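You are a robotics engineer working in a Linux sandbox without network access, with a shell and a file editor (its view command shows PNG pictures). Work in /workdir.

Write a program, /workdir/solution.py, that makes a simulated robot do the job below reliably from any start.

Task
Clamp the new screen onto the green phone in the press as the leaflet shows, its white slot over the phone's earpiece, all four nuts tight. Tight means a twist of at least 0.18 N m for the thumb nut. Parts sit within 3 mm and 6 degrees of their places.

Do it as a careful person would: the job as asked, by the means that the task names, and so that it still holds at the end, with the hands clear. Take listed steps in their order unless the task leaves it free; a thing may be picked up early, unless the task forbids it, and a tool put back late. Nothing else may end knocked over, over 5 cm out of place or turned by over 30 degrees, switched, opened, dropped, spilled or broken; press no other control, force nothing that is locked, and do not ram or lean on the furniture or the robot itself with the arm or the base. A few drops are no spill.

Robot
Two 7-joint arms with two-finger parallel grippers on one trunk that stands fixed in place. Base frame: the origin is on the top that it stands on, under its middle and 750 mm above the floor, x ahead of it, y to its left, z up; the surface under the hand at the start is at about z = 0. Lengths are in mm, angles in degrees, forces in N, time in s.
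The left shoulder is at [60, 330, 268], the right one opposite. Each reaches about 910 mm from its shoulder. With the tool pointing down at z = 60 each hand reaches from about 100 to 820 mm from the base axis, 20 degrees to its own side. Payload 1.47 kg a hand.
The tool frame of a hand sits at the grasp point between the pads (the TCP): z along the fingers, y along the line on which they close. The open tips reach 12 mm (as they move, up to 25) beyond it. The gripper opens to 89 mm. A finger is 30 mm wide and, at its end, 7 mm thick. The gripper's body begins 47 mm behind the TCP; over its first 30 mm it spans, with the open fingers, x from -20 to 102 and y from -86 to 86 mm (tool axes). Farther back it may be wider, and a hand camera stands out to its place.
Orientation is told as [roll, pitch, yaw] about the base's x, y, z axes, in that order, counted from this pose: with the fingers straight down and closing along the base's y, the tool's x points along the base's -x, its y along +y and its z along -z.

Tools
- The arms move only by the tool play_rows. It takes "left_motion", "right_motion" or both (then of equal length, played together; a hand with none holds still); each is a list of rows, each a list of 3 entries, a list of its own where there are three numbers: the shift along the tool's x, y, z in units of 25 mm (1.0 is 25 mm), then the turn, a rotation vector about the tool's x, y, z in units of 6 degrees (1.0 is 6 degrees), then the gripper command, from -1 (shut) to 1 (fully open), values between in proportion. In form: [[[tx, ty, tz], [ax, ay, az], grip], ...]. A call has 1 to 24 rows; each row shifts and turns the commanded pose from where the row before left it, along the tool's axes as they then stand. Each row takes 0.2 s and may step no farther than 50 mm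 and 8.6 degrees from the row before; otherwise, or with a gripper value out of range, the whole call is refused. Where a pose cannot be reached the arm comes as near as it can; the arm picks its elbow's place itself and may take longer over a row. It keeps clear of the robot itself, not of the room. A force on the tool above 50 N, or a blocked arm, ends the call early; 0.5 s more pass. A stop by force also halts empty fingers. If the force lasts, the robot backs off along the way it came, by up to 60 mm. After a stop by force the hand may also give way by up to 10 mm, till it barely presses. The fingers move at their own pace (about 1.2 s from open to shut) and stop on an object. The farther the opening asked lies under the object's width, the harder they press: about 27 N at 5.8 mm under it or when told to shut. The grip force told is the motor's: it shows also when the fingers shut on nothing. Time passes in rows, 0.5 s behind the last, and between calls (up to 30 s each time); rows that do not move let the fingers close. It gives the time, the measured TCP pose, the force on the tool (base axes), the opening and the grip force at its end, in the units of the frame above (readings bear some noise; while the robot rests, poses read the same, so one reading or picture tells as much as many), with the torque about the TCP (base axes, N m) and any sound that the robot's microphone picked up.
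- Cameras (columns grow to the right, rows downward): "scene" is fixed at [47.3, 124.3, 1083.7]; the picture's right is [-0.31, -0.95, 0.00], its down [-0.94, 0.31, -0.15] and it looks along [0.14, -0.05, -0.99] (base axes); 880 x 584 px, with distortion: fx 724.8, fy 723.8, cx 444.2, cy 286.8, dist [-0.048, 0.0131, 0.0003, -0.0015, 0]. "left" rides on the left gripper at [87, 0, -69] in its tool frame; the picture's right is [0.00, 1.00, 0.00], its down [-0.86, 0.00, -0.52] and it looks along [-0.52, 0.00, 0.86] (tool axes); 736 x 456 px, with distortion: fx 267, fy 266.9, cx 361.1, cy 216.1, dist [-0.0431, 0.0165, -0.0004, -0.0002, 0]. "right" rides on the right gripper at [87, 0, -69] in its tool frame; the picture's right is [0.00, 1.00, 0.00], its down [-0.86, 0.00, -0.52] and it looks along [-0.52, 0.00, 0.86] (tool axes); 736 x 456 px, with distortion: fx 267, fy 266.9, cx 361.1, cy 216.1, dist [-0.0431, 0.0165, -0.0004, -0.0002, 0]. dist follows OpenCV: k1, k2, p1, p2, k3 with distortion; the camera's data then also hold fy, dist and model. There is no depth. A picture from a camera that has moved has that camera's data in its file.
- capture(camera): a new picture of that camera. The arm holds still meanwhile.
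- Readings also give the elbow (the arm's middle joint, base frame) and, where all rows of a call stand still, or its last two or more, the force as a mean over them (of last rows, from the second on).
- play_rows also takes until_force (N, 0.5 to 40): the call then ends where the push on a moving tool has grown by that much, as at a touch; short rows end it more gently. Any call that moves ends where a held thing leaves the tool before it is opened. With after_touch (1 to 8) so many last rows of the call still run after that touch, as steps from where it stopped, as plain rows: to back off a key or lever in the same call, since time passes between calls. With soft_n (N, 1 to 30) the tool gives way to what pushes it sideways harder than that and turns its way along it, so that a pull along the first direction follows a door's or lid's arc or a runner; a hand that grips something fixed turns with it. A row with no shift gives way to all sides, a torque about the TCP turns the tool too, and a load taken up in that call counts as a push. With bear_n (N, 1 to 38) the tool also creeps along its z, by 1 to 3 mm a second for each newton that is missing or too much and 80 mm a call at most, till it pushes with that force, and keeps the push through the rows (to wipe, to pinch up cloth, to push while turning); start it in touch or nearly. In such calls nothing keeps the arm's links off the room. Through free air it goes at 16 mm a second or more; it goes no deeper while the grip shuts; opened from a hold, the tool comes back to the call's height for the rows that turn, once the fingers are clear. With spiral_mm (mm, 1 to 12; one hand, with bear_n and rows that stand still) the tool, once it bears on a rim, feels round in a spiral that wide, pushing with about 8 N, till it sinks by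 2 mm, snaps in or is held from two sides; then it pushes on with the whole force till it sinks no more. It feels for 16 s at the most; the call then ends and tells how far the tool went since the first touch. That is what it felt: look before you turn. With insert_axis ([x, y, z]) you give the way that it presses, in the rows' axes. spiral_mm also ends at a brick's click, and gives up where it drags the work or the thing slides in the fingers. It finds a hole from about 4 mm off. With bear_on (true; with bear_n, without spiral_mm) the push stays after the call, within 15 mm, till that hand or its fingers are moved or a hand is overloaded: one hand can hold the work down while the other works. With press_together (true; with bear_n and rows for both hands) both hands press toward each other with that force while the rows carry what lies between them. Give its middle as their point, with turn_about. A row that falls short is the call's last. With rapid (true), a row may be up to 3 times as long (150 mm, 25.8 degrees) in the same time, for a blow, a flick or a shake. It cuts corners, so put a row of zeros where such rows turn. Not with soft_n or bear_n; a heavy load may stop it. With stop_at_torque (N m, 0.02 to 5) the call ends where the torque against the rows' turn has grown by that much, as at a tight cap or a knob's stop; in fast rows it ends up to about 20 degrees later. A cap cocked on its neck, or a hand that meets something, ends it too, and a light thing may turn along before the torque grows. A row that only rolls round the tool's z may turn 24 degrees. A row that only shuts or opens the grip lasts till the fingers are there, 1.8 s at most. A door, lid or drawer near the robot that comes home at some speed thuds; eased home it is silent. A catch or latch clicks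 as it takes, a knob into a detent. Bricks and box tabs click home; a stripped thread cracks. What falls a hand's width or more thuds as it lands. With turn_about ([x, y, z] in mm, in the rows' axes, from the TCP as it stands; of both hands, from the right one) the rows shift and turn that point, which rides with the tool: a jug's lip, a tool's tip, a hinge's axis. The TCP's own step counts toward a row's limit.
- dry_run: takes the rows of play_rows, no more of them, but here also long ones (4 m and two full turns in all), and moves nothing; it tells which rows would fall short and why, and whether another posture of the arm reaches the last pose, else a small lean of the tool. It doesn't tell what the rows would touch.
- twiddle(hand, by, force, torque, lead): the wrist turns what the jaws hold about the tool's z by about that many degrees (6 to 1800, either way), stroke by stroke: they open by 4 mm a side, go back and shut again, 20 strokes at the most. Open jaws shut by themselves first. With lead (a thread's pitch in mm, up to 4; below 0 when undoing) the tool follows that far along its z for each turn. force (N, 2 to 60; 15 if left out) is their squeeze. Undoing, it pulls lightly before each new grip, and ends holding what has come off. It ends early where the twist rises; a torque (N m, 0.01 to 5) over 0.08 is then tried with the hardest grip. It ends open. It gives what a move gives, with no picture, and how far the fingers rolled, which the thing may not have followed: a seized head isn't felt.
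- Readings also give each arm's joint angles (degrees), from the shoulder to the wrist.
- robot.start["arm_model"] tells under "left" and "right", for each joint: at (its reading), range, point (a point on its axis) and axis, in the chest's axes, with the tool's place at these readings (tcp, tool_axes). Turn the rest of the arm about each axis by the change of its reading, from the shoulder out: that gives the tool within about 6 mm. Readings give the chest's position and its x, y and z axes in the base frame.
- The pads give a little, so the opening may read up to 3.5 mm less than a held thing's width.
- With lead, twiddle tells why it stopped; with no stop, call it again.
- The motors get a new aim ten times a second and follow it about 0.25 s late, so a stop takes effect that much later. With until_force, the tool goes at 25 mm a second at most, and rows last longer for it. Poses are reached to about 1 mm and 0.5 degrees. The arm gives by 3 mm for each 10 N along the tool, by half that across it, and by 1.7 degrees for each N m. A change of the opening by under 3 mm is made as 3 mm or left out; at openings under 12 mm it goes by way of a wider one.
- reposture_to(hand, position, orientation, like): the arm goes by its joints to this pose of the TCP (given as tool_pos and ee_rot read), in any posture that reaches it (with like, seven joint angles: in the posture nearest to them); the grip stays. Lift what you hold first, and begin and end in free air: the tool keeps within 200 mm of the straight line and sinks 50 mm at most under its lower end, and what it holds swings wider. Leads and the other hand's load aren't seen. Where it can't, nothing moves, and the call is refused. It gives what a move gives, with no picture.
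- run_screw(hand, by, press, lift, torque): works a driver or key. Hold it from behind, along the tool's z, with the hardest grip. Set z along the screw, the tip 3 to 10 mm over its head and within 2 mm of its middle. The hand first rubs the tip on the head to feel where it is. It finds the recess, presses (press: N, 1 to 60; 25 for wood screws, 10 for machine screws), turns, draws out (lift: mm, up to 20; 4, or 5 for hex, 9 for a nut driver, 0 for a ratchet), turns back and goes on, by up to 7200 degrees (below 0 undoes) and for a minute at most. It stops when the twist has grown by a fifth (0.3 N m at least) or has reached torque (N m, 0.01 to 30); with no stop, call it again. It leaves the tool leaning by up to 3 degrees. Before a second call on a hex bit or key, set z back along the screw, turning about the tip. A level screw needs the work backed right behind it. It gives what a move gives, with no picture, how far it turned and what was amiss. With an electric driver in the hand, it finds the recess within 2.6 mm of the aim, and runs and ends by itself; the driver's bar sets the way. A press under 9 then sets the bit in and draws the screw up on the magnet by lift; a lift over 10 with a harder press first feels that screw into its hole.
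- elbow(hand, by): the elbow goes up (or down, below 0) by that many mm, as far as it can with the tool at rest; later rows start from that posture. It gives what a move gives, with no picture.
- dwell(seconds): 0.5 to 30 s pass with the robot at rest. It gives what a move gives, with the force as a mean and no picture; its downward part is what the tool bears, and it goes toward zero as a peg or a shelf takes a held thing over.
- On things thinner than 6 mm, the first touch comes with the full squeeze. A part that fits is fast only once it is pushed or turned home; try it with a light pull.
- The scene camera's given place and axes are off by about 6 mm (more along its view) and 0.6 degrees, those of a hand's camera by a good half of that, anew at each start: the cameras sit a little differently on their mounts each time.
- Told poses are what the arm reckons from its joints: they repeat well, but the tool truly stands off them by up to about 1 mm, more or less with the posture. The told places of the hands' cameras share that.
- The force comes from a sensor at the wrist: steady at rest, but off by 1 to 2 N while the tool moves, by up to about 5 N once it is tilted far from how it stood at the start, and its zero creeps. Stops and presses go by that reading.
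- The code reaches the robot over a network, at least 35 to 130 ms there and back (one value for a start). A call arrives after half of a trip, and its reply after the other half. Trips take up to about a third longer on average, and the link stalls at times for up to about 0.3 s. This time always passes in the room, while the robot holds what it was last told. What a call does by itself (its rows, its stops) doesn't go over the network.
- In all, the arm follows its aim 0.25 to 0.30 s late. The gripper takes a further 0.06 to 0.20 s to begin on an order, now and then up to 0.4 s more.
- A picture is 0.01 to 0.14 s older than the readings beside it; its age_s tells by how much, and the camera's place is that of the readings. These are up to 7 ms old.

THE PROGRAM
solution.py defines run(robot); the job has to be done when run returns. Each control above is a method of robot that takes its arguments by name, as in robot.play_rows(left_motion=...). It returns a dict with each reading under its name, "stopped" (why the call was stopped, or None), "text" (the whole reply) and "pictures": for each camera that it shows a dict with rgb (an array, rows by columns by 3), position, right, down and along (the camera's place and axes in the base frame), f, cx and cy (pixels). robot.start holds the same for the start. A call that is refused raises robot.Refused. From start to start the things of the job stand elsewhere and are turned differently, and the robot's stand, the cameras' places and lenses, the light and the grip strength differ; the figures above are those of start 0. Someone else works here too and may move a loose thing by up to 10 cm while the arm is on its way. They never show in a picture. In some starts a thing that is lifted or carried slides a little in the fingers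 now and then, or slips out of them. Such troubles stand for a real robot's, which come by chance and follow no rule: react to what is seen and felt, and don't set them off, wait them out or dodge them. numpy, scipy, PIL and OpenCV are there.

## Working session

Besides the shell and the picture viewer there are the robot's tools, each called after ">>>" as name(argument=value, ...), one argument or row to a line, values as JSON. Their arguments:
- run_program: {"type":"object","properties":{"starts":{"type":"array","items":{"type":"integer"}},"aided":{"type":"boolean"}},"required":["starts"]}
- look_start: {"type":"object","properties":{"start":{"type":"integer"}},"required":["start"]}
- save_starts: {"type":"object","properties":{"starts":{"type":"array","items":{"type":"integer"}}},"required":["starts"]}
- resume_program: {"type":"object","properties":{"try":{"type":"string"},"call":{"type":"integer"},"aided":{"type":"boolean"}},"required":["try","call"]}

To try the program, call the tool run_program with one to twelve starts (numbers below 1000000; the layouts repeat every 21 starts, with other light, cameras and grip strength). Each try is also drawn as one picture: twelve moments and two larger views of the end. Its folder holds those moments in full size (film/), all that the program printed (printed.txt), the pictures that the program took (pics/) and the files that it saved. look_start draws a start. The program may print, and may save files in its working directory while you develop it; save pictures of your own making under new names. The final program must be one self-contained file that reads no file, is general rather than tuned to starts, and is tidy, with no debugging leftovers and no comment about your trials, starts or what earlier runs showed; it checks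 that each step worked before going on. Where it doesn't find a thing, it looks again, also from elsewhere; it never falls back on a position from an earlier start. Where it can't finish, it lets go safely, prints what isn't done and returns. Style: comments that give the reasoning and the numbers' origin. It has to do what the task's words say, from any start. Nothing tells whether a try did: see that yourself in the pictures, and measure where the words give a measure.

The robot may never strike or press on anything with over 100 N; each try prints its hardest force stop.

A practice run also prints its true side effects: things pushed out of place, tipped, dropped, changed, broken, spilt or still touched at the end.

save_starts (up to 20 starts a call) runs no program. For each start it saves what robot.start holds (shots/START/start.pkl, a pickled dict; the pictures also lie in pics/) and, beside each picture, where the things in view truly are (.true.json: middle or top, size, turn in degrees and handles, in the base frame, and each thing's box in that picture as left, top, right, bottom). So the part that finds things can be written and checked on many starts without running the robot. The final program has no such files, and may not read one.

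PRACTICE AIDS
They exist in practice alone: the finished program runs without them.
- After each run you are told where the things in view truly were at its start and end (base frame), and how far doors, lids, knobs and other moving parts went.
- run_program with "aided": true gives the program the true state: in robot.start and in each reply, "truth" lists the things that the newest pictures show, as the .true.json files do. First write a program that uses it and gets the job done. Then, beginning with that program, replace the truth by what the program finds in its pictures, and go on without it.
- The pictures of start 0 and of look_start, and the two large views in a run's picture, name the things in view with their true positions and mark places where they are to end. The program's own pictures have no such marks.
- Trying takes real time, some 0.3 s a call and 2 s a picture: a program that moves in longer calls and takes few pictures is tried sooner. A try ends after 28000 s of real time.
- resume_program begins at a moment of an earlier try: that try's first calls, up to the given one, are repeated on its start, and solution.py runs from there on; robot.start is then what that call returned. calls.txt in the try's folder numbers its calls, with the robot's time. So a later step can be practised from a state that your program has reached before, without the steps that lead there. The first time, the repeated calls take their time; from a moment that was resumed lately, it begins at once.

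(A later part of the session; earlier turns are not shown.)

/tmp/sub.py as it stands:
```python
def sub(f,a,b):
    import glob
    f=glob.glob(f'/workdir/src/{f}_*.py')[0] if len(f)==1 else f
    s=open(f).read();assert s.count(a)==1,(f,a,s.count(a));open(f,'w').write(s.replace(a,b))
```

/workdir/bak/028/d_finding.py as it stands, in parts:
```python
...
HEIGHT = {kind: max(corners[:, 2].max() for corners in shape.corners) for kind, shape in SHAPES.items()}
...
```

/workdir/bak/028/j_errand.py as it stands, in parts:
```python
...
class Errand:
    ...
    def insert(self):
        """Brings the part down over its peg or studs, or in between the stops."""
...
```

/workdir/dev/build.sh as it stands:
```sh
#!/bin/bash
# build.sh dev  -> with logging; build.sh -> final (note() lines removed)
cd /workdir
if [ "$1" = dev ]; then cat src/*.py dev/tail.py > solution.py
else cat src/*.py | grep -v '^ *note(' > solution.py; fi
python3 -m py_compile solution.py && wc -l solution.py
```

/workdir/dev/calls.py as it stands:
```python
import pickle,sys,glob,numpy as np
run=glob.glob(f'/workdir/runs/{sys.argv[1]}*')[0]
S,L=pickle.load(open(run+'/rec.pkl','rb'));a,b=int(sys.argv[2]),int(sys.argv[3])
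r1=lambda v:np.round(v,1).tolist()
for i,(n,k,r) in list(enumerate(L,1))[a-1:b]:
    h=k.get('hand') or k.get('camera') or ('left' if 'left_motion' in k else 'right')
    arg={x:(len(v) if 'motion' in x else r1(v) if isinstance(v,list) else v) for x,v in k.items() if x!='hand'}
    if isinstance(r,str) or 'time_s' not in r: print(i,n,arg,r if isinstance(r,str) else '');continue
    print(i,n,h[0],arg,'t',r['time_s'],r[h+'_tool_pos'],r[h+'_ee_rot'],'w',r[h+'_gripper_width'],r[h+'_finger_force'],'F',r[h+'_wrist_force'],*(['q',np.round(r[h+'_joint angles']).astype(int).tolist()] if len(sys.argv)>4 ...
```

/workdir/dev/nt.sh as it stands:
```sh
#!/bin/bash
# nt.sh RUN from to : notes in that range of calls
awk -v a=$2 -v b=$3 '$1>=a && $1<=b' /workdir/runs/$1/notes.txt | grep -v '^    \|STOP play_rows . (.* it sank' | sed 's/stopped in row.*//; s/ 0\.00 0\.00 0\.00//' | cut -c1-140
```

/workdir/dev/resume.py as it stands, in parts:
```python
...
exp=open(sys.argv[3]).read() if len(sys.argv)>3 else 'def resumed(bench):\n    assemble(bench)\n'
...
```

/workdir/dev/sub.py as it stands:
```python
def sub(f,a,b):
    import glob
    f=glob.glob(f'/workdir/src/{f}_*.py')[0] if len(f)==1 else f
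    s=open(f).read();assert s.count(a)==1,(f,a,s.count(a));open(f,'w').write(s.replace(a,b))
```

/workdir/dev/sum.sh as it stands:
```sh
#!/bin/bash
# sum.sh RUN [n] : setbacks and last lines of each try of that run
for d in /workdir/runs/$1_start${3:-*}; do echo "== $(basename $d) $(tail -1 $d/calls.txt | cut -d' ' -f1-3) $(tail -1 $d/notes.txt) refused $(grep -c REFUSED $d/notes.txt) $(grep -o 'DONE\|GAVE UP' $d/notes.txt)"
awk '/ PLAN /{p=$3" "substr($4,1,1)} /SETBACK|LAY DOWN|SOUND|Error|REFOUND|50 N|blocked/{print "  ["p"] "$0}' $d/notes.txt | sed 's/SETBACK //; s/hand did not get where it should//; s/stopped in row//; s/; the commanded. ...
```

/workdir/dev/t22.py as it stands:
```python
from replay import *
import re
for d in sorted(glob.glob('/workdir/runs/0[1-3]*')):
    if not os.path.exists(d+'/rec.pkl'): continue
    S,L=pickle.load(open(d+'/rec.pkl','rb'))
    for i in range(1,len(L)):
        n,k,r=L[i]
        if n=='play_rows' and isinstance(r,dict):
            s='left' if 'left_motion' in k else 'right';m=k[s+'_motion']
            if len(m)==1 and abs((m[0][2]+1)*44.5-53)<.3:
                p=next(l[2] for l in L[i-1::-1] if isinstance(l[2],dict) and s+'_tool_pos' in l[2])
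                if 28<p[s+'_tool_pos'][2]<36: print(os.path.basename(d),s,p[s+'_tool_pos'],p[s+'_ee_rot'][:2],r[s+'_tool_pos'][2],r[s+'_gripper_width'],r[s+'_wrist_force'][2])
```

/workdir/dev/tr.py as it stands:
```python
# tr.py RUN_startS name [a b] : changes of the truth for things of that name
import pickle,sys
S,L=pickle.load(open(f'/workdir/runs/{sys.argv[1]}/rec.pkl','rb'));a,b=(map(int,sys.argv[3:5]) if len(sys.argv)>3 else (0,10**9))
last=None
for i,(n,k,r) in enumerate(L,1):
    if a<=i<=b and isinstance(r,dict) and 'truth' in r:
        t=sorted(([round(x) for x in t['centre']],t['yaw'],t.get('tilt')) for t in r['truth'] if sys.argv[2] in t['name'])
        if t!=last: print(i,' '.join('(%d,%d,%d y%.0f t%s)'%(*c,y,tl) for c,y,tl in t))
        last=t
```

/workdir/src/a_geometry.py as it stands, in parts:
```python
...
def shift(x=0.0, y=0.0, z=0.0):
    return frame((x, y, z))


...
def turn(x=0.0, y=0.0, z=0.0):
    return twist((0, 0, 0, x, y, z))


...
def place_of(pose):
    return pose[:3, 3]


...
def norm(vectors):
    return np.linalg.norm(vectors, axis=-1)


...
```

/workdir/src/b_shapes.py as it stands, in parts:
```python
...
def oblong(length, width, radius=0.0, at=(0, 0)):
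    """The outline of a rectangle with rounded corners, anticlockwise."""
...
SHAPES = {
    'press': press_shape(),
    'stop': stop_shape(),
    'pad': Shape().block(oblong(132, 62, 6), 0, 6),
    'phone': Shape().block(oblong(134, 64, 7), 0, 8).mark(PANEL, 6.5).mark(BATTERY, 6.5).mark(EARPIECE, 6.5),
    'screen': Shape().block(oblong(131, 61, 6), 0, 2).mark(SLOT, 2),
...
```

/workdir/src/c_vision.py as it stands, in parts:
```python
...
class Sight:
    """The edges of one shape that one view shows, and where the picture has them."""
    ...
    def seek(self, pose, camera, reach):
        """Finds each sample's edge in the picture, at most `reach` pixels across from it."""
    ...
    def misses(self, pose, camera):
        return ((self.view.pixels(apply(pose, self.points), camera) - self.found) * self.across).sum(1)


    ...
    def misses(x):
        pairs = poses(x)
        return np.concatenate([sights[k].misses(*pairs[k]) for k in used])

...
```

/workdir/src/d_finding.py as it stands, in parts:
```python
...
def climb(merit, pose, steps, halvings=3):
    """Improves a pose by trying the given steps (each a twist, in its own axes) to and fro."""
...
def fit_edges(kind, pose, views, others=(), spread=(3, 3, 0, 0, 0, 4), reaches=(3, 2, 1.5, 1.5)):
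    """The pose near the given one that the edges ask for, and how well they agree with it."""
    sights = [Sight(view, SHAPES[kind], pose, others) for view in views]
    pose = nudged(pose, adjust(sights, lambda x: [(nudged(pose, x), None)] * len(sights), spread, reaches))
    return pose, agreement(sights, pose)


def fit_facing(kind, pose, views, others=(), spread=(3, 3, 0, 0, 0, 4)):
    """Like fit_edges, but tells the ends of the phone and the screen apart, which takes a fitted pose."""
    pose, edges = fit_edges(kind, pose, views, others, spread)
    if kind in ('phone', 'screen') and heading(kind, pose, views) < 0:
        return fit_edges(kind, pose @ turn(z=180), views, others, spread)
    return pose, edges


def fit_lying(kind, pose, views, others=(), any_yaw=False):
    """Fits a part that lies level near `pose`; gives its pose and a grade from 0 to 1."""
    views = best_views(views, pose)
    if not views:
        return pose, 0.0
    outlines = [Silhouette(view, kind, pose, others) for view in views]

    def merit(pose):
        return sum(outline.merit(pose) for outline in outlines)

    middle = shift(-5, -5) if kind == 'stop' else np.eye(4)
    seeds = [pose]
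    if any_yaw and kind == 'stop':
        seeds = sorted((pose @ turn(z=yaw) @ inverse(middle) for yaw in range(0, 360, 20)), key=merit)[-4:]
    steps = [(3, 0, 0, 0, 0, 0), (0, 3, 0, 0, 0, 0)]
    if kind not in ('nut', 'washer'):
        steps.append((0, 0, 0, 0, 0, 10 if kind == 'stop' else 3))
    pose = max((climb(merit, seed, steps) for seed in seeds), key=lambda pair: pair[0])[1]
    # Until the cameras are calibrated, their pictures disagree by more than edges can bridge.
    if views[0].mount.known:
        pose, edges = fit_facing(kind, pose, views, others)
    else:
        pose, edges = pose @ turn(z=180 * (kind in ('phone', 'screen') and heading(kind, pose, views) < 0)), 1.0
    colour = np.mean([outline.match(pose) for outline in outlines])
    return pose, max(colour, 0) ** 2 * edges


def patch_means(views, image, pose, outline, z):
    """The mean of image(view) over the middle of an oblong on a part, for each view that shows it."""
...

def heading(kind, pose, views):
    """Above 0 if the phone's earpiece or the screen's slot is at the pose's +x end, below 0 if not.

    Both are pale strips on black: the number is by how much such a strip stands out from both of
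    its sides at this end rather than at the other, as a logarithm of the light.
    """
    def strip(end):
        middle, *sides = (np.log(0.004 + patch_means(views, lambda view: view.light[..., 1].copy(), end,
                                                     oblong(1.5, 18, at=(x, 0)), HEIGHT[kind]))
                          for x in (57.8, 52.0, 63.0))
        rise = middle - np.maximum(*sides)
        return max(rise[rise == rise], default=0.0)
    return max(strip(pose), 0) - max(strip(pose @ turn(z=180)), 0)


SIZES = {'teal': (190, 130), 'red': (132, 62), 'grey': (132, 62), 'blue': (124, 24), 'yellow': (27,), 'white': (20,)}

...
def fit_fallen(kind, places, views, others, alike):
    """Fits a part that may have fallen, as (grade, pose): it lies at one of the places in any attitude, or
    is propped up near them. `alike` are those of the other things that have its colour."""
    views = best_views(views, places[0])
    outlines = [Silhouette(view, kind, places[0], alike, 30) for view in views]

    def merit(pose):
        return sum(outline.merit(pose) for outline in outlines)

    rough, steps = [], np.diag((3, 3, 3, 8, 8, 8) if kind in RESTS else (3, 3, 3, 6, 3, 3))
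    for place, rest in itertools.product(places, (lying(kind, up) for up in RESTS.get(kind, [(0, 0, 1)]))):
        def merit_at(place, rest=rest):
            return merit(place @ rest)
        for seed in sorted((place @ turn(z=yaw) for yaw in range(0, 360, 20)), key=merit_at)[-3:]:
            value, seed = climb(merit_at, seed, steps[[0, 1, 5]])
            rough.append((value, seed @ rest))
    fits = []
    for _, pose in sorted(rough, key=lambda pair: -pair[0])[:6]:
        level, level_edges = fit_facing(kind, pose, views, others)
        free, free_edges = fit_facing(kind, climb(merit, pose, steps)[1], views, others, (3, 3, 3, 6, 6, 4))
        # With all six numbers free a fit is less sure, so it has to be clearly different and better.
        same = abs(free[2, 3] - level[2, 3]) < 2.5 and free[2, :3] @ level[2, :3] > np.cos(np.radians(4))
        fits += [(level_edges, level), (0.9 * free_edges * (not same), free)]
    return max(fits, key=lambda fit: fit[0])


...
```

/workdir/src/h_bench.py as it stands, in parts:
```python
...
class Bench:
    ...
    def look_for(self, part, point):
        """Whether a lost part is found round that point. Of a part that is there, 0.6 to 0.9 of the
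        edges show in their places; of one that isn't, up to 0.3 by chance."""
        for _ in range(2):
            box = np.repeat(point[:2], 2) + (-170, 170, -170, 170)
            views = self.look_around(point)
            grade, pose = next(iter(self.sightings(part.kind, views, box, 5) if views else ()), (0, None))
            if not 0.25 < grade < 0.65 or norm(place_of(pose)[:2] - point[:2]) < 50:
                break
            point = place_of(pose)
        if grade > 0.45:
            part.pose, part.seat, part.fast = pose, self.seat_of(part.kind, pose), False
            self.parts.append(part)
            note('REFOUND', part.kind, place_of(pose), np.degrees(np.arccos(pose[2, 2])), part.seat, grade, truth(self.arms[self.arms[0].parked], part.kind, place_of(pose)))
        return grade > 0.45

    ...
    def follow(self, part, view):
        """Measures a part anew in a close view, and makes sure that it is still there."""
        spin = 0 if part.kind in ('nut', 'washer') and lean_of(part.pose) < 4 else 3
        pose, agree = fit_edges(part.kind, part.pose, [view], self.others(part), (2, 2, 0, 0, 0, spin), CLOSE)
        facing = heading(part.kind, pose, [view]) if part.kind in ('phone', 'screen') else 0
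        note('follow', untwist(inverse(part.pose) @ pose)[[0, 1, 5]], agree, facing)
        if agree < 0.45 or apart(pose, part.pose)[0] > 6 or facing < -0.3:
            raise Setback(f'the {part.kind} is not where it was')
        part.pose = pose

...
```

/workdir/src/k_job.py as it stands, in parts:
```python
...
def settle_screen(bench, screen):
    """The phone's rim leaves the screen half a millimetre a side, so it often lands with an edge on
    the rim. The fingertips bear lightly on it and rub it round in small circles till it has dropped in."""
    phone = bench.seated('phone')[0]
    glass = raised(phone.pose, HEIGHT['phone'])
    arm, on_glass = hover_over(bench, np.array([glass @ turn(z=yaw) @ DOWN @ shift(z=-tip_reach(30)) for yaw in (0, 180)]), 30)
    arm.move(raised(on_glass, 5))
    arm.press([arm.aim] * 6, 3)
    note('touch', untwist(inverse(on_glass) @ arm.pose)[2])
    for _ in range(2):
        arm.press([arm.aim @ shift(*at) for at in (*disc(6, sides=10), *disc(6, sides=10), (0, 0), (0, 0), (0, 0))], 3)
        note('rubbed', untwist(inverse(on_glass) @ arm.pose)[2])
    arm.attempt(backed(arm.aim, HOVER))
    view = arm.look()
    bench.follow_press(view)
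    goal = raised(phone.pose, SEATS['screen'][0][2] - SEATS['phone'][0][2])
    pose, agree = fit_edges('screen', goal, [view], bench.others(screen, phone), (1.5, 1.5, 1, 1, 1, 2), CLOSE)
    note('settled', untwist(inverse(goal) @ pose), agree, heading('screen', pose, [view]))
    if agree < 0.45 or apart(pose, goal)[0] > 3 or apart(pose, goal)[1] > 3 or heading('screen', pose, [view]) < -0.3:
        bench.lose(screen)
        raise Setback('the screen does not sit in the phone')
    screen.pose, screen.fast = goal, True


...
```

```bash
cd /workdir; python3 - <<'E'
import sys;sys.path.insert(0,'dev')
from sub import sub
sub('d','''    """Like fit_edges, but tells the ends of the phone and the screen apart, which takes a fitted pose."""
    pose, edges = fit_edges(kind, pose, views, others, spread)
    if kind in ('phone', 'screen') and heading(kind, pose, views) < 0:
        return fit_edges(kind, pose @ turn(z=180), views, others, spread)
    return pose, edges
''','''    """Like fit_edges, but also tells a pose from its twin, which takes a fitted pose."""
    pose, edges = fit_edges(kind, pose, views, others, spread)
    return fit_edges(kind, pose @ TWINS[kind], views, others, spread) if heading(kind, pose, views) < 0 else (pose, edges)
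''')
sub('d','''        pose, edges = pose @ turn(z=180 * (kind in ('phone', 'screen') and heading(kind, pose, views) < 0)), 1.0''',
'''        pose, edges = pose @ TWINS[kind] if heading(kind, pose, views) < 0 else pose, 1.0''')
s=open('src/d_finding.py').read()
a=s.index('def heading(');b=s.index("SIZES = {")
s=s[:a]+'''def strip_mark(kind, pose, views):
    """The phone's earpiece and the screen's slot are pale strips on black at the part's +x end. This is
    by how much such a strip stands out from both of its sides, as a logarithm of the light."""
    middle, *sides = (np.log(0.004 + patch_means(views, lambda view: view.light[..., 1].copy(), pose,
                                                 oblong(1.5, 18, at=(x, 0)), HEIGHT[kind]))
                      for x in (57.8, 52.0, 63.0))
    rise = middle - np.maximum(*sides)
    return max([0.0, *rise[rise == rise]])


def chamfer_mark(kind, pose, views):
    """How well the inner edges of a stop's arms lie in their places, from 0 to 10. The chamfer
    shifts them by a mm or two, which only close views show."""
    marks = []
    for view in (view for view in views if norm(place_of(view.pose) - place_of(pose)) < 330):
        fitted = fit_edges(kind, pose, [view], (), (1, 1, 0, 0, 0, 1.5))[0]
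        sight = Sight(view, SHAPES[kind], fitted)
        if len(sight.points):
            sight.seek(fitted, None, 2.5)
            inner = (sight.points[:, :2] < -5).all(1) & (abs(sight.ways[:, 2]) < 0.5) & (sight.weight > 0)
            marks.extend((np.exp(-(sight.misses(fitted, None) / 0.7) ** 2) * sight.weight)[inner])
    return 10 * sum(marks) / (len(marks) + 5)


# Wrong ways round in which a part has the same outline: end for end, or a stop on its head.
TWINS = {'phone': turn(z=180), 'screen': turn(z=180), 'stop': shift(z=HEIGHT['stop']) @ turn(z=90) @ turn(x=180)}


def heading(kind, pose, views):
    """About 3 if the views show the part in this pose, about -3 if in its twin, and 0 if they don't tell."""
    mark = chamfer_mark if kind == 'stop' else strip_mark
    return mark(kind, pose, views) - mark(kind, pose @ TWINS[kind], views) if kind in TWINS else 0.0


'''+s[b:]
open('src/d_finding.py','w').write(s)
sub('d','''        for seed in sorted((place @ turn(z=yaw) for yaw in range(0, 360, 20)), key=merit_at)[-3:]:
            value, seed = climb(merit_at, seed, steps[[0, 1, 5]])
            rough.append((value, seed @ rest))
''','''        seeds = sorted((place @ turn(z=yaw) for yaw in range(0, 360, 20)), key=merit_at)[-4:]
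        value, seed = max((climb(merit_at, seed, steps[[0, 1, 5]]) for seed in seeds), key=lambda pair: pair[0])
        rough.append((value, seed @ rest))
''')
sub('h',"facing = heading(part.kind, pose, [view]) if part.kind in ('phone', 'screen') else 0","facing = heading(part.kind, pose, [view])")
sub('h',"facing < -0.3","facing < -1")
sub('k',"heading('screen', pose, [view]) < -0.3","heading('screen', pose, [view]) < -1")
sub('h',"if grade > 0.45:","if grade > 0.5:")
sub('h',"return grade > 0.45","return grade > 0.5")
E
cd dev; python3 -c "
from lib import *
print(TWINS['stop'].round(2))"; export OMP_NUM_THREADS=1; python3 t26.py 032_start146 | head -7; cat resume.py
```

```text
[[ 0.  1.  0.  0.]
 [ 1. -0. -0.  0.]
 [ 0.  0. -1. 19.]
 [ 0.  0.  0.  1.]]
032_start146 191 stop 0.78 2nd 0.48 [405.  93.  10.] tilt 0 | true [404.0, 88.0, 10.0] 0 1s
032_start146 197 stop 0.83 2nd 0.18 [405.  92.  10.] tilt 0 | true [404.0, 88.0, 10.0] 0 1s
032_start146 224 stop 0.84 2nd 0.44 [405.  93.  10.] tilt 0 | true [404.0, 88.0, 10.0] 0 2s
032_start146 231 stop 0.85 2nd 0.25 [405.  92.  10.] tilt 0 | true [404.0, 88.0, 10.0] 0 1s
032_start146 243 stop 0.83 2nd 0.51 [405.  93.  10.] tilt 0 | true [404.0, 88.0, 10.0] 0 2s
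032_start146 271 stop 0.75 2nd 0.45 [405.  92.  10.] tilt 0 | true [404.0, 88.0, 10.0] 0 1s
032_start146 279 stop 0.86 2nd 0.16 [405.  92.  10.] tilt 0 | true [404.0, 88.0, 10.0] 0 1s
# resume.py RUN_startS CALL [exp.py] : builds solution.py that goes on from that snapshot (exp.py defines resumed(bench))
import sys,pickle,base64,glob
S=pickle.load(open(f'/workdir/runs/{sys.argv[1]}/snaps.pkl','rb'));n=int(sys.argv[2])
exp=open(sys.argv[3]).read() if len(sys.argv)>3 else 'def resumed(bench):\n    assemble(bench)\n'
src=''.join(open(f).read() for f in sorted(glob.glob('/workdir/src/*.py')))
open('/workdir/solution.py','w').write(src+open('/workdir/dev/tail.py').read().replace('#RESUME',f'_BASE, _DATA = {n}, {base64.b64encode(S[n])!r}\n'+exp))
```

```bash
cd /workdir; dev/build.sh dev; mkdir -p bak/033; cp src/* bak/033/
```

```text
2377 solution.py
```

>>> run_program(
  starts=[159,165,148,147,149,150],
  aided=true,
)

```text
start 159: the program ran to its end; ended at 848 s after 536 calls; force stops 1, the hardest at 50 N; side effects: none; picture: runs/033_start159/film.png
truly, at the start (base frame, mm): press base middle [148.0, -111.0, 32.0], turned 175.0 degrees; corner stop middle [142.0, 21.0, 10.0], turned -75.0 degrees; corner stop middle [242.0, -351.0, 10.0], turned -24.0 degrees; corner stop middle [184.0, -262.0, 10.0], turned -96.0 degrees; corner stop middle [202.0, 6.0, 10.0], turned -114.0 degrees; silicone pad middle [464.0, -210.0, 3.0], turned -93.0 degrees; screenless phone middle [198.0, 213.0, 4.0], turned -85.0 degrees; new screen middle [354.0, 180.0, 13.0], turned -90.0 degrees; press plate middle [452.0, 125.0, 5.0], turned -76.0 degrees; clamp bar middle [351.0, -162.0, 6.0], turned -91.0 degrees; clamp bar middle [424.0,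 -96.0, 6.0], turned -106.0 degrees; thick washer middle [242.0, -297.0, 12.0], turned -90.0 degrees; thick washer middle [292.0, -297.0, 12.0], turned -90.0 degrees; thick washer middle [342.0, -297.0, 12.0], turned -90.0 degrees; thick washer middle [392.0, -297.0, 12.0], turned -90.0 degrees; thumb nut middle [389.0, -410.0, 8.0], turned 159.0 degrees
truly, at the end (base frame, mm): press base middle [148.0, -111.0, 32.0], turned 175.0 degrees; corner stop middle [212.0, -149.0, 24.0], turned -95.0 degrees; corner stop middle [78.0, -137.0, 24.0], turned 173.0 degrees; corner stop middle [84.0, -72.0, 24.0], turned 84.0 degrees; corner stop middle [218.0, -85.0, 24.0], turned -5.0 degrees; silicone pad middle [148.0, -112.0, 17.0], turned 175.0 degrees; screenless phone middle [148.0, -111.0, 24.0], turned -5.0 degrees; new screen middle [246.0, 45.0, 1.0], turned -120.0 degrees; press plate middle [452.0, 125.0, 5.0], turned -76.0 degrees; clamp bar middle [351.0, -162.0, 6.0], turned -91.0 degrees; clamp bar middle [424.0, -96.0, 6.0], turned -106.0 degrees; thick washer middle [242.0, -297.0, 12.0], turned -90.0 degrees; thick washer middle [292.0, -297.0, 12.0], turned -90.0 degrees; thick washer middle [342.0, -297.0, 12.0], turned -90.0 degrees; thick washer middle [392.0, -297.0, 12.0], turned -90.0 degrees; thumb nut middle [389.0, -410.0, 8.0], turned 159.0 degrees
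Not done (the fingers did not get hold of the screen): 1 screen to put on, 1 plate to put on, 2 bar to put on, 4 washer to put on, 4 nut to put on

start 165: the program ran to its end; ended at 1558 s after 590 calls; force stops 0; side effects: none; picture: runs/033_start165/film.png
truly, at the start (base frame, mm): press base middle [299.0, 378.0, 32.0], turned -92.0 degrees; corner stop middle [191.0, 332.0, 10.0], turned -71.0 degrees; corner stop middle [108.0, 490.0, 10.0], turned 105.0 degrees; corner stop middle [65.0, 190.0, 10.0], turned -7.0 degrees; corner stop middle [164.0, 230.0, 10.0], turned -168.0 degrees; silicone pad middle [417.0, 170.0, 3.0], turned -90.0 degrees; screenless phone middle [154.0, 643.0, 4.0], turned 14.0 degrees; new screen middle [302.0, 583.0, 13.0], turned -94.0 degrees; press plate middle [411.0, 607.0, 5.0], turned -80.0 degrees; clamp bar middle [168.0, 454.0, 6.0], turned -6.0 degrees; clamp bar middle [425.0, 314.0, 6.0], turned -30.0 degrees; thick washer middle [192.0, 103.0, 12.0], turned -90.0 degrees; thick washer middle [242.0, 103.0, 12.0], turned -90.0 degrees; thick washer middle [292.0, 103.0, 12.0], turned -90.0 degrees; thick washer middle [342.0, 103.0, 12.0], turned -90.0 degrees; thumb nut middle [483.0, 74.0, 8.0], turned -21.0 degrees
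truly, at the end (base frame, mm): press base middle [300.0, 378.0, 32.0], turned -92.0 degrees; corner stop middle [266.0, 312.0, 24.0], turned 178.0 degrees; corner stop middle [270.0, 447.0, 24.0], turned 88.0 degrees; corner stop middle [330.0, 310.0, 24.0], turned -93.0 degrees; corner stop middle [335.0, 445.0, 24.0], turned -2.0 degrees; silicone pad middle [301.0, 378.0, 17.0], turned -92.0 degrees; screenless phone middle [300.0, 379.0, 24.0], turned -92.0 degrees; new screen middle [302.0, 583.0, 13.0], turned -94.0 degrees; press plate middle [300.0, 379.0, 32.0], turned -92.0 degrees; clamp bar middle [299.0, 338.0, 44.0], turned -92.0 degrees; clamp bar middle [301.0, 418.0, 44.0], turned -92.0 degrees; thick washer middle [253.0, 420.0, 51.0], turned -94.0 degrees; thick washer middle [251.0, 340.0, 53.0], turned -62.0 degrees; thick washer middle [347.0, 336.0, 51.0], turned -32.0 degrees; thick washer middle [348.0, 417.0, 53.0], turned -30.0 degrees; thumb nut middle [347.0, 337.0, 61.0], turned -6.0 degrees
Not done (no hand gets to the press): 3 nut to make fast

start 148: the program ran to its end; ended at 517 s after 325 calls; force stops 0; side effects: none; picture: runs/033_start148/film.png
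truly, at the start (base frame, mm): press base middle [345.0, 363.0, 32.0], turned 140.0 degrees; corner stop middle [435.0, 65.0, 10.0], turned -86.0 degrees; corner stop middle [303.0, 169.0, 10.0], turned -65.0 degrees; corner stop middle [181.0, 451.0, 10.0], turned 180.0 degrees; corner stop middle [174.0, 385.0, 10.0], turned -38.0 degrees; silicone pad middle [462.0, 165.0, 3.0], turned -88.0 degrees; screenless phone middle [159.0, 569.0, 4.0], turned -176.0 degrees; new screen middle [354.0, 580.0, 13.0], turned -90.0 degrees; press plate middle [440.0, 581.0, 5.0], turned -111.0 degrees; clamp bar middle [337.0, 225.0, 6.0], turned -90.0 degrees; clamp bar middle [68.0, 203.0, 6.0], turned -108.0 degrees; thick washer middle [242.0, 103.0, 12.0], turned -90.0 degrees; thick washer middle [306.0, 103.0, 12.0], turned -92.0 degrees; thick washer middle [342.0, 103.0, 12.0], turned -90.0 degrees; thick washer middle [392.0, 103.0, 12.0], turned -90.0 degrees; thumb nut middle [82.0, 62.0, 8.0], turned 100.0 degrees
truly, at the end (base frame, mm): press base middle [345.0, 363.0, 32.0], turned 140.0 degrees; corner stop middle [418.0, 345.0, 24.0], turned -40.0 degrees; corner stop middle [376.0, 295.0, 24.0], turned -130.0 degrees; corner stop middle [272.0, 381.0, 24.0], turned 141.0 degrees; corner stop middle [314.0, 431.0, 24.0], turned 48.0 degrees; silicone pad middle [345.0, 363.0, 17.0], turned -40.0 degrees; screenless phone middle [345.0, 363.0, 24.0], turned 140.0 degrees; new screen middle [223.0, 562.0, 1.0], turned -91.0 degrees; press plate middle [440.0, 581.0, 5.0], turned -111.0 degrees; clamp bar middle [337.0, 225.0, 6.0], turned -90.0 degrees; clamp bar middle [68.0, 203.0, 6.0], turned -108.0 degrees; thick washer middle [242.0, 103.0,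 12.0], turned -90.0 degrees; thick washer middle [306.0, 103.0, 12.0], turned -92.0 degrees; thick washer middle [342.0, 103.0, 12.0], turned -90.0 degrees; thick washer middle [392.0, 103.0, 12.0], turned -90.0 degrees; thumb nut middle [82.0, 62.0, 8.0], turned 100.0 degrees
Not done (no hand can take the screen): 1 screen to put on, 1 plate to put on, 2 bar to put on, 4 washer to put on, 4 nut to put on

start 147: the program ran to its end; ended at 720 s after 478 calls; force stops 1, the hardest at 50 N; side effects: none; picture: runs/033_start147/film.png
truly, at the start (base frame, mm): press base middle [397.0, 226.0, 32.0], turned -5.0 degrees; corner stop middle [88.0, 110.0, 10.0], turned 123.0 degrees; corner stop middle [187.0, 290.0, 10.0], turned -121.0 degrees; corner stop middle [317.0, 479.0, 10.0], turned -166.0 degrees; corner stop middle [203.0, 222.0, 10.0], turned -112.0 degrees; silicone pad middle [440.0, 57.0, 3.0], turned -71.0 degrees; screenless phone middle [202.0, 449.0, 4.0], turned -115.0 degrees; new screen middle [354.0, 380.0, 13.0], turned -90.0 degrees; press plate middle [504.0, 427.0, 5.0], turned 178.0 degrees; clamp bar middle [287.0, 52.0, 6.0], turned 159.0 degrees; clamp bar middle [160.0, -99.0, 6.0], turned 131.0 degrees; thick washer middle [242.0, -97.0, 12.0], turned -90.0 degrees; thick washer middle [292.0, -97.0, 12.0], turned -90.0 degrees; thick washer middle [342.0, -97.0, 12.0], turned -90.0 degrees; thick washer middle [392.0, -97.0, 12.0], turned -90.0 degrees; thumb nut middle [451.0, -81.0, 8.0], turned 16.0 degrees
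truly, at the end (base frame, mm): press base middle [396.0, 224.0, 32.0], turned -6.0 degrees; corner stop middle [326.0, 198.0, 24.0], turned 175.0 degrees; corner stop middle [460.0, 185.0, 24.0], turned -94.0 degrees; corner stop middle [332.0, 263.0, 24.0], turned 85.0 degrees; corner stop middle [466.0, 250.0, 24.0], turned -6.0 degrees; silicone pad middle [396.0, 225.0, 17.0], turned -6.0 degrees; screenless phone middle [396.0, 224.0, 24.0], turned 174.0 degrees; new screen middle [300.0, 494.0, 1.0], turned 0.0 degrees; press plate middle [504.0, 427.0, 5.0], turned 178.0 degrees; clamp bar middle [287.0, 52.0, 6.0], turned 159.0 degrees; clamp bar middle [160.0, -99.0, 6.0], turned 131.0 degrees; thick washer middle [242.0, -97.0, 12.0], turned -90.0 degrees; thick washer middle [292.0, -97.0, 12.0], turned -90.0 degrees; thick washer middle [342.0, -97.0, 12.0], turned -90.0 degrees; thick washer middle [392.0, -97.0, 12.0], turned -90.0 degrees; thumb nut middle [451.0, -81.0, 8.0], turned 16.0 degrees
Not done (the screen slipped out of the fingers): 1 screen to put on, 1 plate to put on, 2 bar to put on, 4 washer to put on, 4 nut to put on

start 149: the program ran to its end; ended at 709 s after 484 calls; force stops 2, the hardest at 50 N; side effects: none; picture: runs/033_start149/film.png
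truly, at the start (base frame, mm): press base middle [361.0, 297.0, 32.0], turned -99.0 degrees; corner stop middle [460.0, 73.0, 10.0], turned 16.0 degrees; corner stop middle [126.0, -75.0, 10.0], turned 42.0 degrees; corner stop middle [225.0, 346.0, 10.0], turned 98.0 degrees; silicone pad middle [556.0, -25.0, 3.0], turned 74.0 degrees; screenless phone middle [224.0, 536.0, 4.0], turned -131.0 degrees; new screen middle [354.0, 480.0, 13.0], turned -90.0 degrees; press plate middle [477.0, 603.0, 5.0], turned 44.0 degrees; clamp bar middle [284.0, 97.0, 6.0], turned -9.0 degrees; clamp bar middle [130.0, 79.0, 6.0], turned -40.0 degrees; thick washer middle [242.0, 3.0, 12.0], turned -90.0 degrees; thick washer middle [292.0, 3.0, 12.0], turned -90.0 degrees; thick washer middle [342.0, 3.0, 12.0], turned -90.0 degrees; thick washer middle [392.0, 3.0, 12.0], turned -90.0 degrees; thumb nut middle [235.0, -173.0, 8.0], turned 39.0 degrees; thumb nut middle [373.0, 107.0, 8.0], turned -15.0 degrees
truly, at the end (base frame, mm): press base middle [361.0, 297.0, 32.0], turned -99.0 degrees; corner stop middle [383.0, 226.0, 24.0], turned -99.0 degrees; corner stop middle [403.0, 359.0, 24.0], turned -9.0 degrees; corner stop middle [319.0, 235.0, 24.0], turned 171.0 degrees; corner stop middle [339.0, 369.0, 24.0], turned 83.0 degrees; silicone pad middle [362.0, 296.0, 17.0], turned 81.0 degrees; screenless phone middle [361.0, 298.0, 24.0], turned 81.0 degrees; new screen middle [393.0, 499.0, 9.0], turned -87.0 degrees; press plate middle [477.0, 603.0, 5.0], turned 44.0 degrees; clamp bar middle [284.0, 97.0, 6.0], turned -9.0 degrees; clamp bar middle [130.0, 79.0, 6.0], turned -40.0 degrees; thick washer middle [242.0, 3.0, 12.0], turned -90.0 degrees;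 thick washer middle [292.0, 3.0, 12.0], turned -90.0 degrees; thick washer middle [342.0, 3.0, 12.0], turned -90.0 degrees; thick washer middle [392.0, 3.0, 12.0], turned -90.0 degrees; thumb nut middle [235.0, -173.0, 8.0], turned 39.0 degrees
Not done (no hand can take the screen): 1 screen to put on, 1 plate to put on, 2 bar to put on, 4 washer to put on, 4 nut to put on

start 150: the program ran to its end; ended at 537 s after 325 calls; force stops 0; side effects: none; picture: runs/033_start150/film.png
truly, at the start (base frame, mm): press base middle [325.0, 378.0, 32.0], turned -88.0 degrees; corner stop middle [468.0, 283.0, 10.0], turned 124.0 degrees; corner stop middle [281.0, 208.0, 10.0], turned 112.0 degrees; corner stop middle [188.0, 478.0, 10.0], turned -119.0 degrees; corner stop middle [194.0, 294.0, 10.0], turned -168.0 degrees; silicone pad middle [466.0, 172.0, 3.0], turned -89.0 degrees; screenless phone middle [182.0, 594.0, 4.0], turned 73.0 degrees; new screen middle [354.0, 580.0, 13.0], turned -90.0 degrees; press plate middle [488.0, 666.0, 5.0], turned 55.0 degrees; clamp bar middle [130.0, 189.0, 6.0], turned 36.0 degrees; clamp bar middle [342.0, -13.0, 6.0], turned -91.0 degrees; thick washer middle [242.0, 103.0, 12.0], turned -90.0 degrees; thick washer middle [292.0, 103.0, 12.0], turned -90.0 degrees; thick washer middle [342.0, 103.0, 12.0], turned -90.0 degrees; thick washer middle [392.0, 103.0, 12.0], turned -90.0 degrees; thumb nut middle [110.0, 76.0, 8.0], turned -106.0 degrees
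truly, at the end (base frame, mm): press base middle [325.0, 378.0, 32.0], turned -88.0 degrees; corner stop middle [360.0, 312.0, 24.0], turned -89.0 degrees; corner stop middle [295.0, 309.0, 24.0], turned -177.0 degrees; corner stop middle [289.0, 444.0, 24.0], turned 93.0 degrees; corner stop middle [354.0, 447.0, 24.0], turned 2.0 degrees; silicone pad middle [325.0, 378.0, 17.0], turned -88.0 degrees; screenless phone middle [325.0, 379.0, 24.0], turned 93.0 degrees; new screen middle [226.0, 556.0, 1.0], turned -90.0 degrees; press plate middle [488.0, 666.0, 5.0], turned 55.0 degrees; clamp bar middle [130.0, 189.0, 6.0], turned 36.0 degrees; clamp bar middle [342.0, -13.0, 6.0], turned -91.0 degrees; thick washer middle [242.0, 103.0, 12.0], turned -90.0 degrees; thick washer middle [292.0, 103.0, 12.0], turned -90.0 degrees; thick washer middle [342.0, 103.0, 12.0], turned -90.0 degrees; thick washer middle [392.0, 103.0, 12.0], turned -90.0 degrees; thumb nut middle [110.0, 76.0, 8.0], turned -106.0 degrees
Not done (no hand can take the screen): 1 screen to put on, 1 plate to put on, 2 bar to put on, 4 washer to put on, 4 nut to put on
```

```bash
cd /workdir; dev/sum.sh 033 9; cd dev; sed -i 's#runs/0\[1-3\]\*#runs/033*#; s/28<p/20<p/' t22.py; python3 t22.py | head -30
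```

```text
== 033_start147 478 720.4 s cpu 44 refused 0 GAVE UP
  [stop r] 104 LAY DOWN [356 118 0.00]
  [stop r] 108 the stop has slid in the fingers
  [stop r] 116 REFOUND stop [356 118 0.00] 0.00 None 0.78 [[[354 128 10.0] 0 0.00]]
  [pad r] 188 the right  ( 5 : the held thing left the tool; the c
  [pad r] 195 REFOUND pad [395 64 0.00] 0.00 None 0.87 [[[396 63 3.0] 0 0.00]]
  [screen l] 283 the fingers did not get hold of the screen
  [screen l] 291 REFOUND screen [294 495 0.00] 0.00 None 0.94 [[[294 494 1.0] 0 0.00]]
  [screen l] 304 the fingers did not get hold of the screen
  [screen l] 312 REFOUND screen [296 491 0.00] 0.00 None 0.95 [[[296 490 1.0] 0 0.00]]
== 033_start148 325 516.9 s cpu 41 refused 0 GAVE UP
  [screen l] 223 the fingers did not get hold of the screen
  [screen l] 231 REFOUND screen [230 560 0.00] 0.00 None 0.99 [[[230 559 1.0] 0 0.00]]
  [screen l] 244 the fingers did not get hold of the screen
  [screen l] 252 REFOUND screen [224 561 0.00] 0.00 None 0.98 [[[224 559 1.0] 0 0.00]]
  [screen l] 265 the fingers did not get hold of the screen
  [screen l] 273 REFOUND screen [297 401 0.00] 0.00 None 1.0 [[[221 560 1.0] 0 0.00]]
  [screen l] 273 no hand can take the screen
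  [screen l] 279 REFOUND screen [221 562 0.00] 0.00 None 0.82 [[[221 560 1.0] 0 0.00]]
  [screen l] 292 the fingers did not get hold of the screen
== 033_start149 467 708.9 s cpu 44 refused 17 GAVE UP
  [stop r] 143 there is no free way for the right hand
  [stop r] 150 the stop is not where it was
  [stop r] 181 REFOUND stop [129 240 0.00] 0.00 None 0.85 [[[136 250 10.0] 0 0.00]]
  [stop r] 195 there is no free way for the right hand
  [screen l] 290 the left  ( 7 : the held thing left the tool; the com
  [screen l] 297 REFOUND screen [273 533 0.00] 0.00 None 0.95 [[[273 534 1.0] 0 0.00]]
  [screen l] 308 STOP play_rows 1 : the force on the tool passed its limit at 50 N (the readings are from after the stop); th
  [screen l] 310 the fingers did not get hold of the screen
  [screen l] 318 REFOUND screen [276 534 0.00] 0.00 None 0.96 [[[276 535 1.0] 0 0.00]]
== 033_start150 325 536.7 s cpu 41 refused 0 GAVE UP
  [stop l] 156 the stop is not where it was
  [stop l] 163 REFOUND stop [277 504 0.00] 0.00 None 0.75 [[[275 515 10.0] 0 0.00]]
  [screen l] 252 the fingers did not get hold of the screen
  [screen l] 260 REFOUND screen [229 555 0.00] 0.00 None 0.99 [[[230 555 1.0] 0 0.00]]
  [screen l] 275 the left  ( 3 : the held thing left the tool; the com
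  [screen l] 282 REFOUND screen [358 405 0.00] 0.00 None 1.0 [[[226 556 1.0] 0 0.00]]
  [screen l] 282 no hand can take the screen
  [screen l] 288 REFOUND screen [357 372 6.2] 6.2 None 0.84 [[[226 556 1.0] 0 0.00]]
  [screen l] 288 no hand can take the screen
== 033_start159 530 847.9 s cpu 76 refused 6 GAVE UP
  [stop l] 103 there is no free way for the left hand
  [phone r] 237 the right  ( 9 : the held thing left the tool; the c
  [phone r] 244 REFOUND phone [176 60 0.00] 0.00 None 0.84 [[[176 60 4.0] 0 0.00]]
  [screen l] 298 the fingers did not get hold of the screen
  [screen l] 306 REFOUND screen [264 56 0.00] 0.00 None 0.99 [[[264 56 1.0] 0 0.00]]
  [screen r] 326 the fingers did not get hold of the screen
  [screen r] 334 REFOUND screen [262 60 0.00] 0.00 None 0.98 [[[262 60 1.0] 0 0.00]]
  [screen l] 354 the fingers did not get hold of the screen
  [screen l] 362 REFOUND screen [260 61 0.00] 0.00 None 1.00 [[[260 61 1.0] 0 0.00]]
== 033_start165 590 1557.6 s cpu 68 refused 0 GAVE UP
  [phone l] 228 no hand can take the screen
  [phone l] 235 REFOUND screen [266 405 0.00] 0.00 None 0.94 [[[302 583 13.0] 0 12.0]]
  [phone l] 235 no hand can take the screen
  [phone l] 241 REFOUND screen [335 376 5.6] 8.8 None 0.90 [[[302 583 13.0] 0 12.0]]
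  [phone l] 241 no hand can take the screen
  [phone l] 247 REFOUND screen [264 375 5.9] 7.8 None 0.90 [[[302 583 13.0] 0 12.0]]
  [phone l] 247 no hand can take the screen
  [phone l] 253 REFOUND screen [300 378 26] 0.00 0 0.74 [[[302 583 13.0] 0 12.0]]
  [nut l] 590 no hand gets to the press
033_start147 left [354.9, 380.3, 32.4] [0.0, 0.1] 32.6 60.9 -0.1
033_start147 left [293.0, 489.8, 21.6] [0.2, 0.1] 24.5 53.6 6.7
033_start147 left [303.8, 493.7, 21.5] [0.1, -0.2] 25.2 51.3 1.8
033_start147 left [297.1, 491.1, 21.6] [0.0, 0.1] 24.9 54.5 2.2
033_start147 left [286.1, 485.1, 21.9] [0.1, -0.3] 25.9 49.6 2.8
033_start147 left [297.7, 487.7, 21.2] [-0.1, 0.0] 25.2 52.8 2.6
033_start147 left [299.3, 488.8, 22.1] [0.0, -0.2] 25.4 53.1 2.1
033_start147 left [290.1, 488.7, 21.4] [0.1, 0.2] 24.9 53.1 1.7
033_start147 left [300.5, 486.3, 21.7] [0.1, -0.4] 25.0 53.1 1.9
033_start147 left [292.0, 482.6, 21.5] [0.1, -0.1] 25.0 52.8 1.2
033_start147 left [303.8, 488.4, 21.4] [-0.1, 0.0] 21.8 60.9 3.7
033_start148 left [354.1, 581.0, 30.8] [-0.1, -0.2] 31.0 60.8 -0.3
033_start148 left [224.7, 557.7, 21.0] [0.1, -0.1] 24.8 52.7 0.7
033_start148 left [230.1, 559.3, 21.4] [-0.1, -0.1] 25.7 47.2 5.6
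033_start148 left [224.6, 560.6, 21.3] [0.3, 0.1] 25.0 50.8 9.5
033_start148 left [222.2, 571.0, 21.7] [0.0, 0.2] 24.6 53.6 6.3
033_start149 left [353.9, 480.5, 31.1] [0.0, -0.3] 31.3 60.8 0.2
033_start149 left [258.8, 573.6, 21.1] [0.0, 0.2] 25.7 44.5 4.4
033_start149 left [267.7, 558.3, 21.1] [-0.2, 0.2] 23.9 53.6 5.0
033_start149 left [272.3, 561.0, 20.8] [0.0, -0.1] 21.1 60.8 -0.5
033_start149 left [273.4, 572.0, 20.7] [-0.1, 0.1] 25.3 49.7 -0.1
033_start149 left [271.0, 573.0, 20.9] [0.1, 0.1] 25.1 53.2 -0.5
033_start149 left [276.3, 575.5, 20.9] [0.0, -0.1] 21.4 60.8 0.7
033_start149 left [280.0, 554.9, 23.0] [2.6, -0.1] 26.3 53.2 -0.6
033_start149 left [280.0, 554.7, 22.6] [2.4, -0.1] 26.0 53.2 -0.6
033_start149 left [280.9, 557.2, 20.9] [0.0, 0.0] 21.2 60.8 0.1
033_start150 left [354.5, 579.7, 31.1] [0.3, -0.2] 31.1 60.8 0.8
033_start150 left [228.5, 553.4, 21.3] [0.0, 0.1] 24.7 53.2 3.2
033_start150 left [230.4, 554.5, 21.0] [0.0, 0.0] 21.3 60.8 0.9
033_start159 left [354.2, 179.8, 30.9] [-0.1, 0.2] 30.9 60.9 0.0
```

```bash
cd /workdir; dev/nt.sh 033_start165 560 600 | head -24; grep -h "ground\| grip .*\|50 N" runs/033_start149/notes.txt | awk '$1>270' | cut -c1-100 | head -30; grep -h "PLAN screen" runs/033_start15*/notes.txt | head -3
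```

```text
561 CATCH 130 True 59 59 [-0.20 -0.70 0.20]
563 twiddle 900 60 None
564 twiddle 1700 56 None
566 press [-0.98 0.04 -0.02] -0.32 0.81
566 placed [-0.77 -0.91 -0.35 0.89 -0.26 0.00] 0.89
566 SNAP 566
568 press [0.88 -0.11 0.06] -0.28 0.83
568 NUT 0 [-0.11 -0.62] 54 0.84
570 STOP twiddle the twist at the wrist rose to the torque asked for
570 twiddle 734 57 the twist at the wrist rose to the torque asked for
572 SNAP 572
575 press [0.20 0.66 0.12] 0.04 0.80
575 NUT 2 [-0.13 0.07] 54 0.72
577 STOP twiddle the twist at the wrist rose to the torque asked for
577 twiddle 743 57 the twist at the wrist rose to the torque asked for
579 SNAP 579
586 press [-0.03 -1.0 -0.20] -0.04 0.84
586 NUT 1 [0.37 -0.02] 55 0.87
588 STOP twiddle the twist at the wrist rose to the torque asked for
588 twiddle 1.0 61 the twist at the wrist rose to the torque asked for
590 SNAP 590
590 SETBACK no hand gets to the press
590 SNAP 590
590 SETBACK no hand gets to the press
287 grip -0.20 [-0.20 0.70 0.20]
306 ground -0.73 True
308 STOP play_rows 1 (left hand): the force on the tool passed its limit at 50 N (the readings are f
308 grip -16.5 [-0.60 0.20 4.4]
327 ground -0.42 True
329 grip -7.4 [-0.50 0.70 5.0]
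348 ground -0.71 True
350 grip -0.20 [-0.50 0.70 -0.50]
365 ground 0.02 True
367 grip -11.3 [-0.20 0.70 -0.10]
386 ground -1.1 True
388 STOP play_rows 1 (left hand): the force on the tool passed its limit at 50 N (the readings are f
388 grip -7.8 [-0.20 0.50 -0.50]
407 ground -0.94 True
409 grip -0.20 [-0.50 0.00 0.70]
428 ground 0.87 True
430 grip -7.8 [-0.20 0.10 -0.60]
449 ground 0.09 True
451 grip -7.8 [0.40 0.00 -0.60]
470 ground -1.00 True
472 grip -0.20 [0.20 0.50 0.10]
224 PLAN screen left [354 580 12.0] None 4.7 0.00 0.00 [-40 7.7 -0.04 147 0.02 26 -130]
238 PLAN screen left [228 554 0.00] 0 1.8 0.00 0.00 [-55 -7.0 2.1 167 0.76 19.5 37]
260 PLAN screen left [229 555 0.00] 0 3.6 0.00 0.00 [-52 -6.7 -1.3 167 -0.43 19.6 -143]
```

```bash
cd /workdir; for r in 147 149 159; do n=$(grep "50 N" runs/033_start$r/notes.txt | head -1 | cut -d' ' -f1); python3 dev/calls.py 033_start$r $((n-3)) $((n+1)) | cut -c1-170; python3 dev/tr.py 033_start$r "new screen" $((n-3)) $((n+1)); done;  dev/nt.sh 033_start149 280 291;  dev/nt.sh 033_start150 270 276
```

```text
341 play_rows l {'left_motion': 6, 'until_force': 6} t 515.0 [286.0, 485.2, 23.4] [0.1, -0.3, -0.4] w 72.8 0.1 F [0.4, -0.2, -0.1] 
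342 play_rows l {'left_motion': 9, 'until_force': 2} t 517.5 [286.4, 485.3, 18.7] [0.1, -0.3, -0.4] w 72.8 0.0 F [0.1, -0.1, 0.2] stopped in row 9 (left hand): the force 
343 play_rows l {'left_motion': 1} t 518.3 [286.1, 485.1, 21.9] [0.1, -0.3, -0.4] w 72.8 0.1 F [0.3, -0.2, -0.2] 
344 play_rows l {'left_motion': 1} t 519.8 [288.0, 486.4, 25.9] [0.3, -0.3, -0.3] w 49.6 0.7 F [0.4, -0.8, 2.8] stopped in row 1 (left hand): the force on the tool passed
345 play_rows l {'left_motion': 1} t 521.0 [287.8, 486.1, 24.4] [0.2, -0.3, -0.3] w 71.6 0.0 F [0.2, -0.2, -0.2] 
341 (296,485,1 y0 t0)
344 (298,488,1 y0 t0)
345 (298,487,1 y1 t0)
305 play_rows l {'left_motion': 6, 'until_force': 6} t 445.3 [258.9, 573.6, 22.5] [0.0, 0.2, 109.6] w 72.8 0.0 F [-0.4, 0.8, -0.7] 
306 play_rows l {'left_motion': 9, 'until_force': 2} t 447.6 [259.0, 573.7, 17.9] [0.0, 0.2, 109.6] w 72.8 0.8 F [-0.4, 0.5, -0.1] stopped in row 9 (left hand): the force
307 play_rows l {'left_motion': 1} t 448.4 [258.8, 573.6, 21.1] [0.0, 0.2, 109.6] w 72.8 0.1 F [-0.3, 0.6, -0.6] 
308 play_rows l {'left_motion': 1} t 450.0 [259.0, 574.3, 25.7] [-0.3, -0.1, 109.5] w 44.5 2.0 F [-0.6, 0.2, 4.4] stopped in row 1 (left hand): the force on the tool pass
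309 play_rows l {'left_motion': 1} t 452.2 [259.0, 574.2, 25.5] [0.0, 0.0, 109.5] w 70.5 0.1 F [-0.2, 0.3, -0.8] 
305 (273,534,1 y-71 t0)
308 (279,535,1 y-72 t0)
309 (276,535,1 y-70 t0)
526 play_rows l {'left_motion': 7, 'until_force': 6} t 833.0 [242.8, 47.4, 22.8] [0.2, -0.2, 60.2] w 72.9 0.1 F [-0.2, 0.2, 0.4] 
527 play_rows l {'left_motion': 9, 'until_force': 2} t 835.3 [242.7, 47.4, 18.4] [0.1, -0.2, 60.2] w 72.9 0.0 F [-0.1, 0.6, 1.0] stopped in row 9 (left hand): the force o
528 play_rows l {'left_motion': 1} t 836.1 [242.8, 47.5, 21.4] [0.1, -0.2, 60.2] w 72.9 0.1 F [-0.2, 0.2, 0.2] 
529 play_rows l {'left_motion': 1} t 837.3 [243.9, 46.3, 24.9] [-0.5, -0.1, 60.1] w 52.7 0.2 F [-0.4, 0.6, 2.3] stopped in row 1 (left hand): the force on the tool passed
530 play_rows l {'left_motion': 1} t 838.5 [243.8, 46.4, 24.8] [-0.4, -0.1, 60.1] w 70.8 0.1 F [0.0, 0.4, 0.4] 
526 (243,48,1 y-120 t0)
529 (246,45,1 y-120 t0)
282 follow [-0.51 -0.28 -0.01] 0.95 4.0
285 follow [0.21 0.10 -0.02] 0.84 3.9
287 grip -0.20 [-0.20 0.70 0.20]
288 STOP play_rows 7 (left hand): the held thing left the tool; the commanded pose is now the measured one
290 SETBACK the left hand did not get where it should (
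290 SNAP 273
271 grip -0.20 [0.10 -0.20 0.90]
272 follow [0.27 -0.00 -0.26] 0.79 3.8
273 STOP play_rows 3 (left hand): the held thing left the tool; the commanded pose is now the measured one
275 SETBACK the left hand did not get where it should (
275 SNAP 275
```

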